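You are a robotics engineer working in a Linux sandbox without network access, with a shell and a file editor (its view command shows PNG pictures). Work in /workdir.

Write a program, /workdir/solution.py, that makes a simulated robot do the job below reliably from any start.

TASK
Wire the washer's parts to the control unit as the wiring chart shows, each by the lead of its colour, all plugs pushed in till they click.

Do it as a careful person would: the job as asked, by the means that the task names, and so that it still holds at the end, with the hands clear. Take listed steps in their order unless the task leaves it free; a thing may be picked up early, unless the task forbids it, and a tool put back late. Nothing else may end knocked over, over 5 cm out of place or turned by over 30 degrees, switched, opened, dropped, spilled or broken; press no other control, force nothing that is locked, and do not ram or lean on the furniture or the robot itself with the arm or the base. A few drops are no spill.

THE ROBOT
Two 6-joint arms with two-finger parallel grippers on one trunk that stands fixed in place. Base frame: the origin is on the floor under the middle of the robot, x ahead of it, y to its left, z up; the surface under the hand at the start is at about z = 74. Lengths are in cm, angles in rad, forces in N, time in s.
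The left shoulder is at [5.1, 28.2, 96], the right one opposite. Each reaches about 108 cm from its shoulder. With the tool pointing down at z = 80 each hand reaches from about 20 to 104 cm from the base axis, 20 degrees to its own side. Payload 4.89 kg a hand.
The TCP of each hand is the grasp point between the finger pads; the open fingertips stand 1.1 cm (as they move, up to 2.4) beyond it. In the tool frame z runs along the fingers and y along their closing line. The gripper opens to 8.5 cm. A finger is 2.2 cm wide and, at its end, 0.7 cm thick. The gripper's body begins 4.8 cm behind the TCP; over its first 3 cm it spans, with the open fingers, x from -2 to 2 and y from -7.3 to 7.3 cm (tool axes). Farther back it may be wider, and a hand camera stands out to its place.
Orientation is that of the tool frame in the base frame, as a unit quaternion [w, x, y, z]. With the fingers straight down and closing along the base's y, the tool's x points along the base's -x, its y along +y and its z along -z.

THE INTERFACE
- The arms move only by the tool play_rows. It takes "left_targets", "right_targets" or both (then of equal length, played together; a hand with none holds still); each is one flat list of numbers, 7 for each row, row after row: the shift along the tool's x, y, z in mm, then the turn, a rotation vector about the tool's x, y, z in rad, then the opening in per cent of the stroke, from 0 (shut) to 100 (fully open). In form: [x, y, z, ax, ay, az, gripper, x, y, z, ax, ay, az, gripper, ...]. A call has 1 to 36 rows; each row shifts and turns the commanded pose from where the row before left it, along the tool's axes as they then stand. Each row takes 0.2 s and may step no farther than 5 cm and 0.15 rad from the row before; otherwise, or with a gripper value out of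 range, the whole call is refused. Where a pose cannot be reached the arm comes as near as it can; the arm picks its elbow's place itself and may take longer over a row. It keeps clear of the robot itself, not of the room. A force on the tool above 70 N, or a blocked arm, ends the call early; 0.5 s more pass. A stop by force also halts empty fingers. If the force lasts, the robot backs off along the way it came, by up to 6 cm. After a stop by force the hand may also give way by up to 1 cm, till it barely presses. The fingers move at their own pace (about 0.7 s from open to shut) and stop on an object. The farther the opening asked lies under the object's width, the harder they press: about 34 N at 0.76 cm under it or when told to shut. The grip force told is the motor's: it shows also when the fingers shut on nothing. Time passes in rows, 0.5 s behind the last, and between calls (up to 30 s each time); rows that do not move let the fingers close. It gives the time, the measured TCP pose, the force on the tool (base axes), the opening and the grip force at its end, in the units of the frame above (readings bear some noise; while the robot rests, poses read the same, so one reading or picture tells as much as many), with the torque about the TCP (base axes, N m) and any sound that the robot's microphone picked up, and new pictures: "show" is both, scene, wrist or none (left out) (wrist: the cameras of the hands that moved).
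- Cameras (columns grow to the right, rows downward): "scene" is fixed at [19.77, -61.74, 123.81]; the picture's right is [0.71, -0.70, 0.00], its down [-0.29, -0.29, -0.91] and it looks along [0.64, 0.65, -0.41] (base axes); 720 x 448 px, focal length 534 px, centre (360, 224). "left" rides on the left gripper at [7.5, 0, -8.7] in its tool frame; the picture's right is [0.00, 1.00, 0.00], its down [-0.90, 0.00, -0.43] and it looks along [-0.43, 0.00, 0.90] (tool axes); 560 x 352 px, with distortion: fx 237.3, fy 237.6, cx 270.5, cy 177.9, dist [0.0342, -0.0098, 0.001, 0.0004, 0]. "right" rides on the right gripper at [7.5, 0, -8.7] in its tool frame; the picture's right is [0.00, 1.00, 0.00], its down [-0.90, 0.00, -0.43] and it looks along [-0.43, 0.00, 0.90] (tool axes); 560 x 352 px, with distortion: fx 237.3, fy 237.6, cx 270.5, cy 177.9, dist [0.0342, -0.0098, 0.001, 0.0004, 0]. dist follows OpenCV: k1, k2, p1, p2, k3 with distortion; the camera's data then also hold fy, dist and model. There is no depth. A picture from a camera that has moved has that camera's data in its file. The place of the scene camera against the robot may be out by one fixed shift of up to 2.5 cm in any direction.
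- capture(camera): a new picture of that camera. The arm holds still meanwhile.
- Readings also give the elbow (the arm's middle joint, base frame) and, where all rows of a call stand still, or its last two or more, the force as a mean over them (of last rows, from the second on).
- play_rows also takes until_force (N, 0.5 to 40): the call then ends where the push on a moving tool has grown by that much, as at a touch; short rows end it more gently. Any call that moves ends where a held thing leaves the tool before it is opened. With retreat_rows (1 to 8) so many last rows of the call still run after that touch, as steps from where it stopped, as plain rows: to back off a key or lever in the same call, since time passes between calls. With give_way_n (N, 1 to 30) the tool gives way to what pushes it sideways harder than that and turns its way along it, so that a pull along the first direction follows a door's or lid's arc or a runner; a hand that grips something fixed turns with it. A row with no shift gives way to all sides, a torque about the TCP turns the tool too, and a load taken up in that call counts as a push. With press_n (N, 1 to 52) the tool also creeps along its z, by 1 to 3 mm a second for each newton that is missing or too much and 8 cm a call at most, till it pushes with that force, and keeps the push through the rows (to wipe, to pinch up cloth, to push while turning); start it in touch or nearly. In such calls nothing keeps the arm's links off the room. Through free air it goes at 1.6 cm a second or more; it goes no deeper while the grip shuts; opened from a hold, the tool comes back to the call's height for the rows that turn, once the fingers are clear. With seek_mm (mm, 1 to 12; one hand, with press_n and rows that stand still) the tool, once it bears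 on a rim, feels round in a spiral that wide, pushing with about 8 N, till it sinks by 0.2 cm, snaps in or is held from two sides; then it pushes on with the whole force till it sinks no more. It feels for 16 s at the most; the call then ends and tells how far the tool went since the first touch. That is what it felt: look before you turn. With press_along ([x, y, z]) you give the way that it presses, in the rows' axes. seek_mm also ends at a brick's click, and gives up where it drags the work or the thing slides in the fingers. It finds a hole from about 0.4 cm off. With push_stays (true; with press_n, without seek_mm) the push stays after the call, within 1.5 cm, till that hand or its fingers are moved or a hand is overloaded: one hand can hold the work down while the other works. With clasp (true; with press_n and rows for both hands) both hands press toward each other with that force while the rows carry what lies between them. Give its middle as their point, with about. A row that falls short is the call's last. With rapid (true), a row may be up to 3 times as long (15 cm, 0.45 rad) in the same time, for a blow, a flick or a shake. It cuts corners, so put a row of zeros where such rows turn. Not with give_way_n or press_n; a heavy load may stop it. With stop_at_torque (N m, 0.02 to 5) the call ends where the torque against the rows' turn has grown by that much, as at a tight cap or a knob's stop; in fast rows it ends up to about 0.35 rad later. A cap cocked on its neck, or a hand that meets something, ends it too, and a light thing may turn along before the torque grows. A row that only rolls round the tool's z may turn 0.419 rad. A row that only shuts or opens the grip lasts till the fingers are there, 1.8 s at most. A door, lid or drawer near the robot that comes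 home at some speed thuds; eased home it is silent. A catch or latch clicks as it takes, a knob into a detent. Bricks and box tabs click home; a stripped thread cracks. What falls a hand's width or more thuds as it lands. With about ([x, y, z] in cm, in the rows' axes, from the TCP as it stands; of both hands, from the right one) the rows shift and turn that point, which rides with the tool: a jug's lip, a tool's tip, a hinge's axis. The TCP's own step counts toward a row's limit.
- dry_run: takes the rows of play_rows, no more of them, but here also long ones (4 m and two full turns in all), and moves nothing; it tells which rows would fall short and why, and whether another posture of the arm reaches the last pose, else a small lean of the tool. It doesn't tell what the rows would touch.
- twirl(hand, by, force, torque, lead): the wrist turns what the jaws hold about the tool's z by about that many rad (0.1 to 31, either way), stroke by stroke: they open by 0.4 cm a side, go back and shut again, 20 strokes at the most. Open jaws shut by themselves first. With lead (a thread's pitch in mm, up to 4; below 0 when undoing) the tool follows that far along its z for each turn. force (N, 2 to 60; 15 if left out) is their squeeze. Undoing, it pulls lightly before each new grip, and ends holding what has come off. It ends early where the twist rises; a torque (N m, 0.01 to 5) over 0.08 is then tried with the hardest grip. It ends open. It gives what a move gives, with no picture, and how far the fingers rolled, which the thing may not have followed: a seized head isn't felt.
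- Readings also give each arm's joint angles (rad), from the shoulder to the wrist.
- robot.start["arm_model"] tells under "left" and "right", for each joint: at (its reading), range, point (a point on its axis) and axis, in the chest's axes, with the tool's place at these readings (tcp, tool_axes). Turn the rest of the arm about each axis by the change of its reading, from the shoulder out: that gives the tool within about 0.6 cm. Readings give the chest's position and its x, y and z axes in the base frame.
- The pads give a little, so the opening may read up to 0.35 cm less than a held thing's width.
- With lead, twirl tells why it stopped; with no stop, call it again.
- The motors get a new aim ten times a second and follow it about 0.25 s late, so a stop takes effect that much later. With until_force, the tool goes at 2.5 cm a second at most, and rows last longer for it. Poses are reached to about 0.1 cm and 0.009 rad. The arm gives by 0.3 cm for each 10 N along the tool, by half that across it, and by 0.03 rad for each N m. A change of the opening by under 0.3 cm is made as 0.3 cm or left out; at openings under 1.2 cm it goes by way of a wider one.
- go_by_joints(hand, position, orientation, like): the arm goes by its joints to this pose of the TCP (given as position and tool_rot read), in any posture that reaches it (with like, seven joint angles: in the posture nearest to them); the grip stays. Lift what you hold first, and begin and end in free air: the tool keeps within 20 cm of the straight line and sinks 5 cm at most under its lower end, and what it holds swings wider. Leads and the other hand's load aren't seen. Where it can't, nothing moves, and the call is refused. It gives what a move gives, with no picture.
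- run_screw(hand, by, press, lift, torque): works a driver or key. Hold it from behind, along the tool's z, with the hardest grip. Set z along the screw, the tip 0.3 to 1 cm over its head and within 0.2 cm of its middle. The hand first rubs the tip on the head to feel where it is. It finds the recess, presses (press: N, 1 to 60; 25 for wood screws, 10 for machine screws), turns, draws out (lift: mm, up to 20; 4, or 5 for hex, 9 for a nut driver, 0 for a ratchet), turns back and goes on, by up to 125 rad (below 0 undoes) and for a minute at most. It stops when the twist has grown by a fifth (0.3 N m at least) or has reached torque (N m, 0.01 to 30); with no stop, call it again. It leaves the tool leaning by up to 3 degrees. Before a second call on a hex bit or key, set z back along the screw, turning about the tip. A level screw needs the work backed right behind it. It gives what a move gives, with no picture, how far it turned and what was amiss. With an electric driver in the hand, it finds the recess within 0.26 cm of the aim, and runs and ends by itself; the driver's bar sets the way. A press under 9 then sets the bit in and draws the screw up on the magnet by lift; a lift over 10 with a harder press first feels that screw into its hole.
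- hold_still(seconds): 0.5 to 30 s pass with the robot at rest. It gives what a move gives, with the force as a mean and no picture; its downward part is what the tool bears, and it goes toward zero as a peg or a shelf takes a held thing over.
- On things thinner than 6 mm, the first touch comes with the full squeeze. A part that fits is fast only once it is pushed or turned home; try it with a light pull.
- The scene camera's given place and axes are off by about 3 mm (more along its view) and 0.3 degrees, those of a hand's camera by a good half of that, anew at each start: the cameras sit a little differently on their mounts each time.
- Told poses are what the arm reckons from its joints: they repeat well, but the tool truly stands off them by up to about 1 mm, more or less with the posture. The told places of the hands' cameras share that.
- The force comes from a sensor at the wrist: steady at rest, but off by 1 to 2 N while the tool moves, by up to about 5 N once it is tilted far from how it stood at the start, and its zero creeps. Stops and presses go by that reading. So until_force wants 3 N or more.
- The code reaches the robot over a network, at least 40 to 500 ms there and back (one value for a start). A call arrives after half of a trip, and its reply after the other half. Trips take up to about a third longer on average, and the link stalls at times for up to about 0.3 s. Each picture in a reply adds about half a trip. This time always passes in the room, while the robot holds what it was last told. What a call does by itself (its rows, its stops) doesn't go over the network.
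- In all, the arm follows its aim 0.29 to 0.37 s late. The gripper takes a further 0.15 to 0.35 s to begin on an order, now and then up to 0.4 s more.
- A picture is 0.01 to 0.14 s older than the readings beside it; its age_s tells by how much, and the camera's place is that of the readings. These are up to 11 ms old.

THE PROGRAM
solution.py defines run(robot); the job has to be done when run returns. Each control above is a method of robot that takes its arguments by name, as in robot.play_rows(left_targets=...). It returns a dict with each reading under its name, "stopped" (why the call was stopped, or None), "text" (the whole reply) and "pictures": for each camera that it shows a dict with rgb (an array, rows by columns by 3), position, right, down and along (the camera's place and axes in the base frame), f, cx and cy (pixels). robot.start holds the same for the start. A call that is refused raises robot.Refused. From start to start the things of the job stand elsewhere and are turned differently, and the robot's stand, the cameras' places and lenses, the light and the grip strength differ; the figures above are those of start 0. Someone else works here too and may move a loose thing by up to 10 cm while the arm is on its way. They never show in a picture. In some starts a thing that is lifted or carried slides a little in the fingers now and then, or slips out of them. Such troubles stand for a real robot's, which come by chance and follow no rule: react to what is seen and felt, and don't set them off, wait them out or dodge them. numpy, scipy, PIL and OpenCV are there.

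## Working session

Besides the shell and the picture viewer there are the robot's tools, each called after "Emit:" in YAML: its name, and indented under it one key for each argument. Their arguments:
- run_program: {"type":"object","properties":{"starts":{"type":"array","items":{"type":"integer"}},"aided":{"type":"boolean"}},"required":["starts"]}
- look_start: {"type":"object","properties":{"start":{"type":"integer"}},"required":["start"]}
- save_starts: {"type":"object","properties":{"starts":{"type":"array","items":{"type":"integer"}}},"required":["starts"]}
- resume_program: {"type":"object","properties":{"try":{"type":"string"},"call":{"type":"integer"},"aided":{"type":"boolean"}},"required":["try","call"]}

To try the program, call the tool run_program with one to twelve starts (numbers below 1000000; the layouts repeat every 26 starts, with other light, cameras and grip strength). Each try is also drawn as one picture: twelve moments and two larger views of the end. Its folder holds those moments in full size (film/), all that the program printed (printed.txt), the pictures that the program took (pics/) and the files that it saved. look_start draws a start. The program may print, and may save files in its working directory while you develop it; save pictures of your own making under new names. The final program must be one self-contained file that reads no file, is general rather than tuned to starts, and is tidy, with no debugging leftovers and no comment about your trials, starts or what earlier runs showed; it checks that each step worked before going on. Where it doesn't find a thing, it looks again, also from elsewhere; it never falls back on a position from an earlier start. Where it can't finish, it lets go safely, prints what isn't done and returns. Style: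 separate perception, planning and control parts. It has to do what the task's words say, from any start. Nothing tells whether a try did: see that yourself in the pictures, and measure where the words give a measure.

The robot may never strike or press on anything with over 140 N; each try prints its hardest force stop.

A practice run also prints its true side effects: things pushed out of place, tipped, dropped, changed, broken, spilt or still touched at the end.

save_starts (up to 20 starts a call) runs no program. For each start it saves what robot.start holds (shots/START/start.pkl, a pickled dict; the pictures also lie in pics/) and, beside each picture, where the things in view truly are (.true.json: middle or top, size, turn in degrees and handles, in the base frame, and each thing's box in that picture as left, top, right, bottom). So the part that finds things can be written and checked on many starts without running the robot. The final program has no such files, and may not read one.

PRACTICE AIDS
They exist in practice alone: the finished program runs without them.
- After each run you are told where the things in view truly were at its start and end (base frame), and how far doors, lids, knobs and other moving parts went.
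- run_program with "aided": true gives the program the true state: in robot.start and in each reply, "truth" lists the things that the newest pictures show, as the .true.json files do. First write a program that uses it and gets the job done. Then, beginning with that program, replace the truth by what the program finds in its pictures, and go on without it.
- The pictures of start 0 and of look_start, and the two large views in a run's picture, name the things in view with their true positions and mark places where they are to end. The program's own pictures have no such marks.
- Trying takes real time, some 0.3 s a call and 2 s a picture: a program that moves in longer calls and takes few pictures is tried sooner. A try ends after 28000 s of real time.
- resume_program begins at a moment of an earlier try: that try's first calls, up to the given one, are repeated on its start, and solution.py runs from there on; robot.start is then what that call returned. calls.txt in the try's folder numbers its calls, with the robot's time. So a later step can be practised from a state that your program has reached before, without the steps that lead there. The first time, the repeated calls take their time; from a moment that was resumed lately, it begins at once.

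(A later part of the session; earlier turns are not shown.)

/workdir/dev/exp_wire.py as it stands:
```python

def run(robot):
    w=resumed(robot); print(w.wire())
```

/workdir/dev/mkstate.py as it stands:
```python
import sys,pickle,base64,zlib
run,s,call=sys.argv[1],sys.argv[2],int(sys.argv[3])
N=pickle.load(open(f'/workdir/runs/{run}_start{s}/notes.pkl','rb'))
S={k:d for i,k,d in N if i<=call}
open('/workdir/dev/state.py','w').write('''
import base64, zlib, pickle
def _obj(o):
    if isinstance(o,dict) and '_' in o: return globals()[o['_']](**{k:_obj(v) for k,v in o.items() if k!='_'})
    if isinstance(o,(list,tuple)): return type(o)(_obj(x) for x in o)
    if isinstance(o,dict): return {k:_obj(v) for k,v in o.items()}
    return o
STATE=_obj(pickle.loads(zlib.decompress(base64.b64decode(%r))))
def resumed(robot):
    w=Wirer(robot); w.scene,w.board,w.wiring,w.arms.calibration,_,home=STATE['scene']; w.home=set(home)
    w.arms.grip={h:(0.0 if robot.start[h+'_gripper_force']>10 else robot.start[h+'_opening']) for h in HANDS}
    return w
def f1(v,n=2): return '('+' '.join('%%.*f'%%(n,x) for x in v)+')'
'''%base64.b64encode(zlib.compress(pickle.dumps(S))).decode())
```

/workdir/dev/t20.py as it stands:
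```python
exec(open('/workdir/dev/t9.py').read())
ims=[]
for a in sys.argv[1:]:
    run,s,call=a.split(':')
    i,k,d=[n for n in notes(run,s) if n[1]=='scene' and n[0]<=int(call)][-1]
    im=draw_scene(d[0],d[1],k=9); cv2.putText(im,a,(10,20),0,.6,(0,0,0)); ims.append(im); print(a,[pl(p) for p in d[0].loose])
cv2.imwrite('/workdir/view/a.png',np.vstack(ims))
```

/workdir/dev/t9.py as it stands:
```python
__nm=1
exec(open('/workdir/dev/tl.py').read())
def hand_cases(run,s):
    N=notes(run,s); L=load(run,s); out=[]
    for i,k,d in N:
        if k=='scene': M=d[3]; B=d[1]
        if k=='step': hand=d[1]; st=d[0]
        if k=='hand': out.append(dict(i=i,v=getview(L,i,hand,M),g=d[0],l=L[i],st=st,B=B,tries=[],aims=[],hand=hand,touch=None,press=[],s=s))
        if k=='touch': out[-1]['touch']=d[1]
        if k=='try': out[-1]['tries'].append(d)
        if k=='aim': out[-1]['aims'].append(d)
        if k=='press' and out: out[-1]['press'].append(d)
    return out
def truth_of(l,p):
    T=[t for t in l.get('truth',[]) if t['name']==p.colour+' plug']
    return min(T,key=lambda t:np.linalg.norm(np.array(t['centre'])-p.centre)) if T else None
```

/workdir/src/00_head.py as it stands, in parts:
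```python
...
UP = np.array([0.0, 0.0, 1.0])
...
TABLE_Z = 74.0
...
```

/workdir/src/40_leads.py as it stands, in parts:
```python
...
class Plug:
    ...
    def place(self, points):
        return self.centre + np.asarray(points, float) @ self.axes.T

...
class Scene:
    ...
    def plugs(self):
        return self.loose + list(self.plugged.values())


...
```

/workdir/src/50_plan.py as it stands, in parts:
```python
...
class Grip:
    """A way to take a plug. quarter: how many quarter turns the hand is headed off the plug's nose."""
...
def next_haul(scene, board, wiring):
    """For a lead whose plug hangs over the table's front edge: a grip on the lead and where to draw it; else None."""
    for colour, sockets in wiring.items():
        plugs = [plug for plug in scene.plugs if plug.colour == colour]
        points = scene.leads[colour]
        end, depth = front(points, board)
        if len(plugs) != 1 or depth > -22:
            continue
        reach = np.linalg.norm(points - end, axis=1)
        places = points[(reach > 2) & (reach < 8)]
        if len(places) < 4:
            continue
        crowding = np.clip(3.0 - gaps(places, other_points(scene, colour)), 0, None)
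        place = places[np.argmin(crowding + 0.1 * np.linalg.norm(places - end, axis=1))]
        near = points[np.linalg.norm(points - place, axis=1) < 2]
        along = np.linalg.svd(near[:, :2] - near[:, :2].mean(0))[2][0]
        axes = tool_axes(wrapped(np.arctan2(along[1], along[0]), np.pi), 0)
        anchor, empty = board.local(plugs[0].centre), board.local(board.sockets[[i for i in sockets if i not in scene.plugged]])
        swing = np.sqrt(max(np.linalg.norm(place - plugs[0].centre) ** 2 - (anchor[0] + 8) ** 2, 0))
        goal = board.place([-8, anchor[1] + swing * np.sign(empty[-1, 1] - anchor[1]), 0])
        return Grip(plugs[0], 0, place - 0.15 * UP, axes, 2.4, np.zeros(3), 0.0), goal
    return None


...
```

View /workdir/view/a.png

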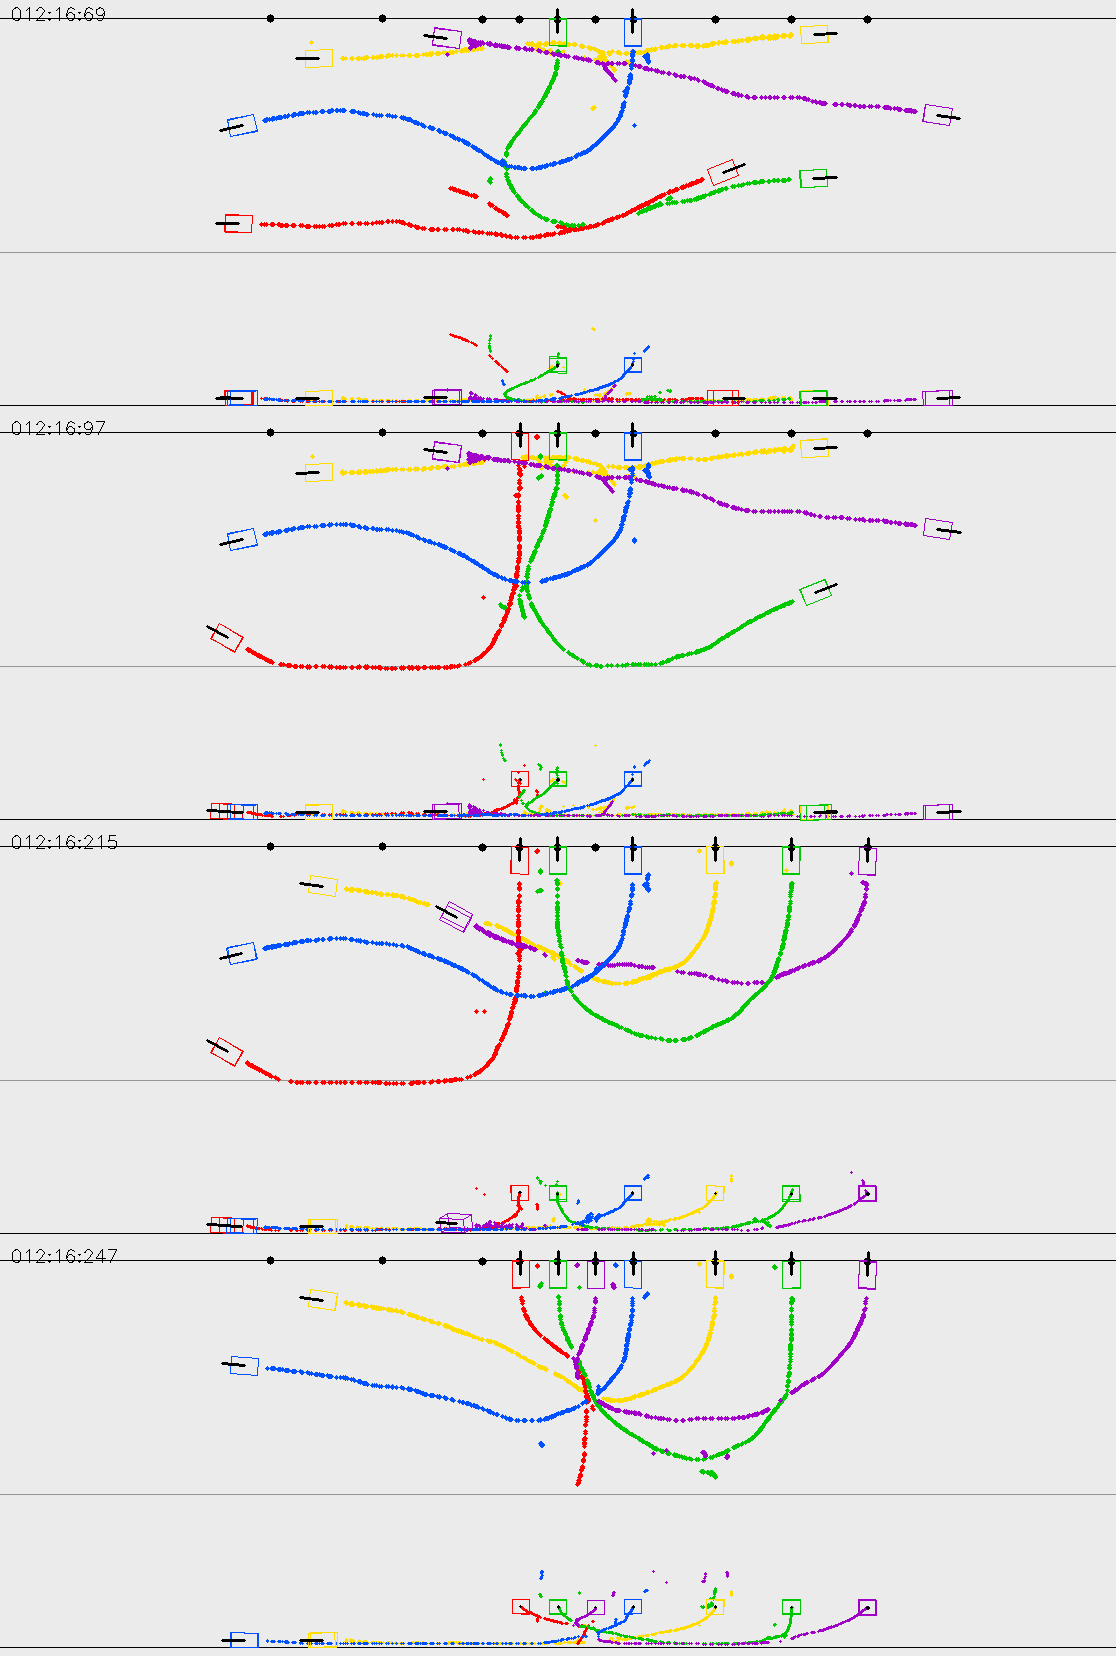

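```bash
cd /workdir; python3 - <<'E'
p='src/50_plan.py'; s=open(p).read()
old="return Grip(plugs[0], 0, place - 0.15 * UP, axes, 2.4, np.zeros(3), 0.0), goal"
new="tip = np.append(place[:2], max(place[2] - 1.0, TABLE_Z + 0.12))\n        return Grip(plugs[0], 0, tip, axes, 2.4, np.zeros(3), 0.0), goal"
assert old in s; open(p,'w').write(s.replace(old,new))
E
python3 dev/mkstate.py 012 16 247; dev/build.sh dev/state.py dev/exp_wire.py
```

```text
1657 solution.py
```

Emit:
resume_program:
  try: "012_start16"
  call: 247
  aided: true

```text
start 16: the program ran to its end; ended at 1328 s after 251 calls; force stops 0; side effects: none; picture: runs/015_start16/film.png
truly, at the start (base frame, cm): red lead middle [64.2, 8.6, 74.4]; red plug middle [63.2, 36.5, 74.8], turned 0.0 degrees; red plug middle [69.2, -18.6, 74.8], turned -172.0 degrees; blue lead middle [75.2, 5.6, 74.3]; blue plug middle [74.1, 33.7, 74.8], turned 4.0 degrees; blue plug middle [74.1, -22.4, 74.8], turned 171.0 degrees; yellow lead middle [82.8, -1.0, 74.3]; yellow plug middle [81.5, 27.1, 74.8], turned 2.0 degrees; yellow plug middle [84.3, -29.0, 74.8], turned -177.0 degrees; green lead middle [67.8, 1.5, 74.3]; green plug middle [72.7, 29.0, 74.8], turned -21.0 degrees; green plug middle [67.9, -26.5, 74.8], turned -177.0 degrees; purple lead middle [79.3, -14.9, 74.3]; purple plug middle [83.9, 12.9, 74.8], turned -8.0 degrees; purple plug middle [75.3, -42.7, 74.8], turned 172.0 degrees
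truly, at the end (base frame, cm): red lead middle [65.8, 10.6, 68.6]; red plug middle [60.6, 12.7, 45.1], turned 63.0 degrees; red plug middle [84.8, 4.1, 78.5], turned -88.0 degrees; blue lead middle [71.6, 5.3, 75.9]; blue plug middle [85.0, 19.5, 78.5], turned -90.0 degrees; blue plug middle [85.0, -8.4, 78.5], turned -91.0 degrees; yellow lead middle [71.6, -4.6, 75.6]; yellow plug middle [85.0, 8.4, 78.5], turned -90.0 degrees; yellow plug middle [84.9, -17.5, 78.4], turned -91.0 degrees; green lead middle [71.5, -13.0, 76.0]; green plug middle [85.0, 0.0, 78.5], turned -90.0 degrees; green plug middle [85.0, -26.0, 78.5], turned -90.0 degrees; purple lead middle [79.9, -12.5, 77.9]; purple plug middle [84.9, -4.1, 78.5], turned -93.0 degrees; purple plug middle [84.9, -34.4, 78.5], turned -93.0 degrees
[0]
```

```bash
cd /workdir; cat runs/015_start16/printed.txt; python3 dev/tl.py 015 16 | cut -c1-260
```

```text
[0]
== 16
#12 2+7/7* HAUL left red (63.0 -2.7 74.1) -> (77.9 25.9 74.0)
#34 2+7/7* HAUL left red (62.1 18.4 75.0) -> (77.9 29.9 74.0)
#56 2+7/7* HAUL left red (62.6 14.1 74.4) -> (77.9 27.4 74.0)
#78 2+7/7* HAUL left red (62.5 14.3 74.6) -> (77.9 27.5 74.0)
#100 2+7/7* HAUL left red (62.5 13.9 74.8) -> (77.9 27.3 74.0)
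#122 2+7/7* HAUL left red (62.7 14.1 74.8) -> (77.9 27.3 74.0)
#144 2+7/7* L yel(81.5 26.1 74.8) h82 r-0 p-1 f0.91 ->2 q0 c0.33 (-0.4 0.0 0.1) o3.2 e0 z(7 -14) |hand (-0.01 0.10) (12 -0) s(-0.06 0.07) |t(-0.15 0.24) 0 | (0.15 0.16 0.23)(4 1 -1) (0.14 0.21 0.26)(4 1 -0) (0.05 -0.08 -0.36)(1 1 0) spot(74.9 13.3) z(0.14 0.00
#183 2+7/7* L yel(74.9 13.3 74.7) h4 r-0 p-0 f0.94 ->2 q0 c0.01 (-0.3 0.0 -0.3) o2.9 e0 z(15 -0) |hand (0.02 0.07) (-0 0) s(-0.06 0.07) |t(-0.05 0.13) 0 | (0.54 0.00 0.02)(0 -0 0) |P20.8 0.53 click
#217 1+8/8* L blu(72.4 31.5 74.8) h56 r-0 p-0 f0.90 ->1 q0 c0.00 (-0.3 0.0 -0.3) o2.9 e0 z(15 -0) |hand (0.02 0.10) (-1 0) s(-0.01 0.07) |t(-0.06 0.17) 0 | (0.69 -0.03 0.07)(0 1 -0) |P21.2 0.3 click
#250 0+9/9*
```

View /workdir/runs/015_start16/film.png

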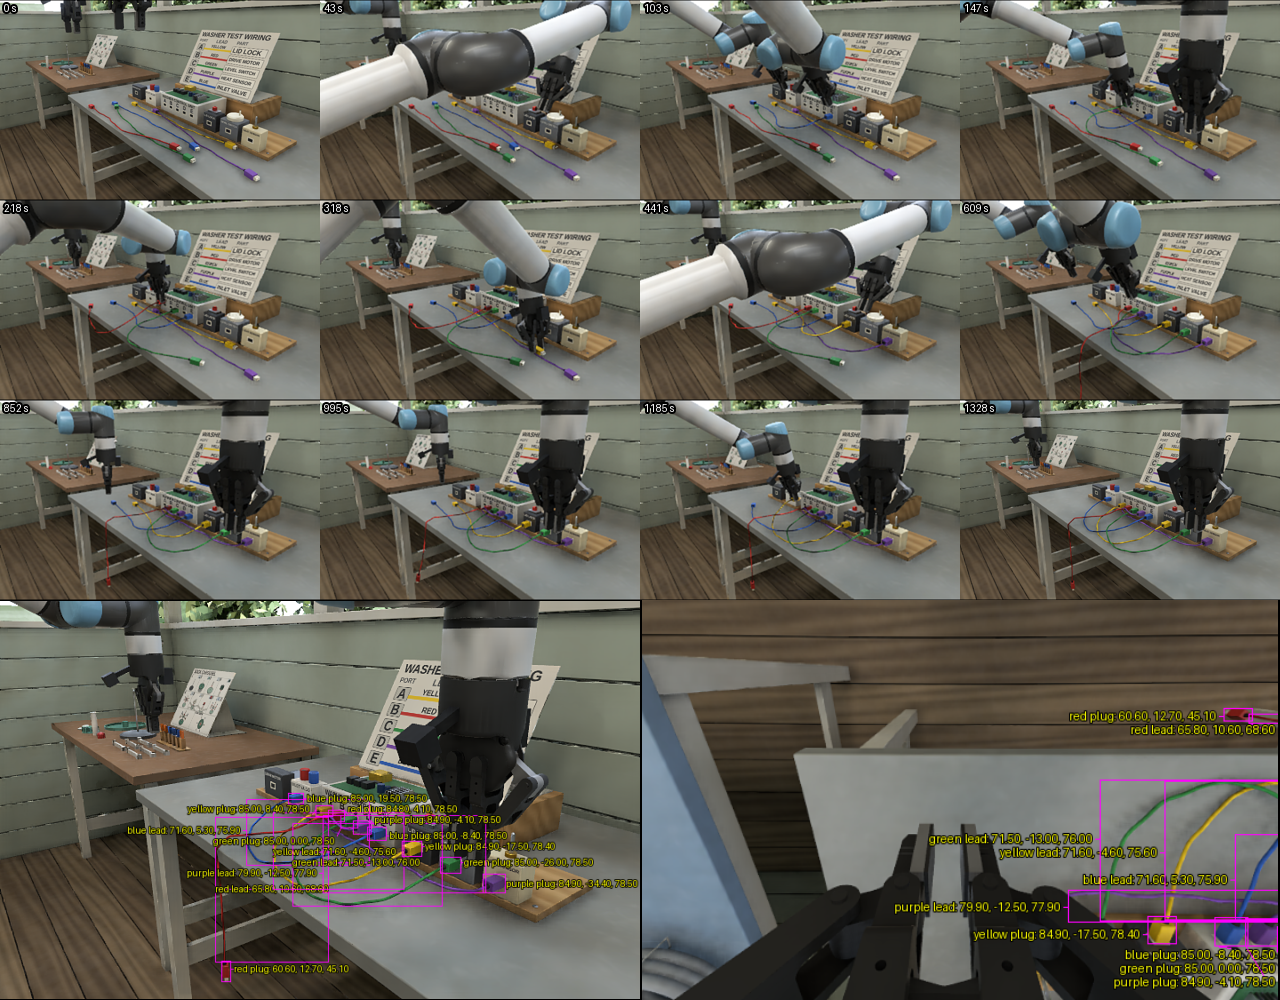

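```bash
cd /workdir; cat dev/t23.py; python3 dev/t23.py 015 16 left 12-24 red | cut -c1-250;  python3 dev/t23.py 015 16 left 34-46 red | cut -c1-250; python3 dev/t20.py 015:16:34 015:16:56 015:16:250 >/dev/null
```

```text
# per-call dump: RUN S HAND a-b [colour]
exec(open('/workdir/dev/t9.py').read())
run,s,h,rng=sys.argv[1:5]; a,b=map(int,rng.split('-')); L=load(run,s)
for i in range(a,b+1):
    l=L[i]; n,name,kw=l['call']; p,ax=tool_pose(l,h)
    t=''
    if len(sys.argv)>5:
        T=[t for t in l.get('truth',[]) if t['name']==sys.argv[5]+' plug']
        if T: T=min(T,key=lambda t:np.linalg.norm(np.array(t['centre'])-p)); t=f"{f1(T['centre'],2)} {T['yaw']:.0f}"
    print(i,'%.0f'%l['time'],{k:v for k,v in kw.items() if k in('until_force','press_n')},[k[0]+str(len(v)//7) for k,v in kw.items() if 'targets' in k],f1(p,2),'F',f1(l[h+'_wrist_force'],0),'o%.2f'%l[h+'_opening'],l.get('heard') or '',(l['stopped'] or '')[:70],t)
12 661 {} ['l6', 'r6'] (61.79 10.39 90.07) F (0 0 -0) o1.27   (85.00 4.20 78.50) -88
13 665 {} ['r8'] (61.79 10.37 90.06) F (1 0 -0) o1.27   (85.00 4.20 78.50) -88
14 667 {} ['l4'] (62.97 -2.71 88.90) F (0 0 0) o2.40   (85.00 4.20 78.50) -88
15 669 {} ['l5'] (63.01 -2.77 80.52) F (0 0 1) o2.40   (85.00 4.20 78.50) -88
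16 671 {'until_force': 6} ['l4'] (63.04 -2.73 76.53) F (0 0 0) o2.40   (85.00 4.20 78.50) -88
17 673 {} ['l1'] (63.03 -2.73 76.53) F (0 0 0) o0.27   (85.00 4.20 78.50) -88
18 688 {'until_force': 8} ['l26'] (76.47 22.80 87.85) F (1 -3 -1) o0.27  stopped in row 25 (left hand): the force on the tool changed by as muc (84.90 4.30 78.60) -92
19 693 {'until_force': 5} ['l11'] (76.32 22.89 77.42) F (1 -0 0) o0.27   (84.90 4.20 78.60) -92
20 695 {} ['l1'] (76.34 22.87 77.46) F (1 0 0) o2.35   (84.90 4.10 78.60) -88
21 696 {} ['l3'] (76.31 22.86 82.42) F (0 0 0) o2.35   (84.90 4.10 78.60) -88
22 698 {} ['l2'] (76.27 22.70 90.01) F (1 -4 -3) o2.43   (84.90 4.20 78.60) -91
23 701 {} ['l10', 'r10'] (75.96 10.56 89.01) F (-0 1 1) o1.32   (84.90 4.10 78.60) -88
24 703 {} ['l5', 'r5'] (64.89 15.36 94.96) F (-1 1 1) o1.32   (84.90 4.10 78.60) -88
34 726 {} ['l6', 'r6'] (61.88 10.45 90.04) F (0 1 -0) o1.32   (84.90 4.10 78.60) -88
35 731 {} ['r8'] (61.88 10.46 90.05) F (0 1 0) o1.32   (84.90 4.10 78.60) -88
36 732 {} ['l4'] (62.15 18.41 89.05) F (0 1 -0) o2.43   (84.90 4.10 78.60) -88
37 734 {} ['l5'] (62.18 18.43 81.36) F (0 1 0) o2.43   (84.90 4.10 78.60) -88
38 737 {'until_force': 6} ['l4'] (62.11 18.46 77.49) F (0 1 0) o2.43   (84.90 4.10 78.60) -88
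39 738 {} ['l1'] (62.12 18.46 77.37) F (0 0 0) o0.32   (84.90 4.10 78.60) -88
40 748 {'until_force': 8} ['l19'] (73.73 26.71 87.00) F (0 -2 -1) o0.32  stopped in row 16 (left hand): the force on the tool changed by as muc (84.90 4.20 78.60) -90
41 753 {'until_force': 5} ['l10'] (73.67 26.79 77.52) F (0 1 1) o0.32   (55.70 25.90 62.40) 51
42 754 {} ['l1'] (73.67 26.79 77.52) F (0 1 0) o2.40   (56.00 26.80 61.40) -2
43 756 {} ['l3'] (73.63 26.81 82.47) F (0 1 -0) o2.40   (84.90 4.20 78.60) -90
44 757 {} ['l2'] (73.73 26.74 90.06) F (-0 0 -0) o2.40   (84.90 4.10 78.60) -87
45 760 {} ['l10', 'r10'] (75.91 10.41 88.97) F (-1 2 0) o1.32   (84.90 4.10 78.50) -87
46 762 {} ['l6', 'r6'] (64.91 15.40 95.04) F (-0 1 0) o1.32   (84.90 4.10 78.50) -87
```

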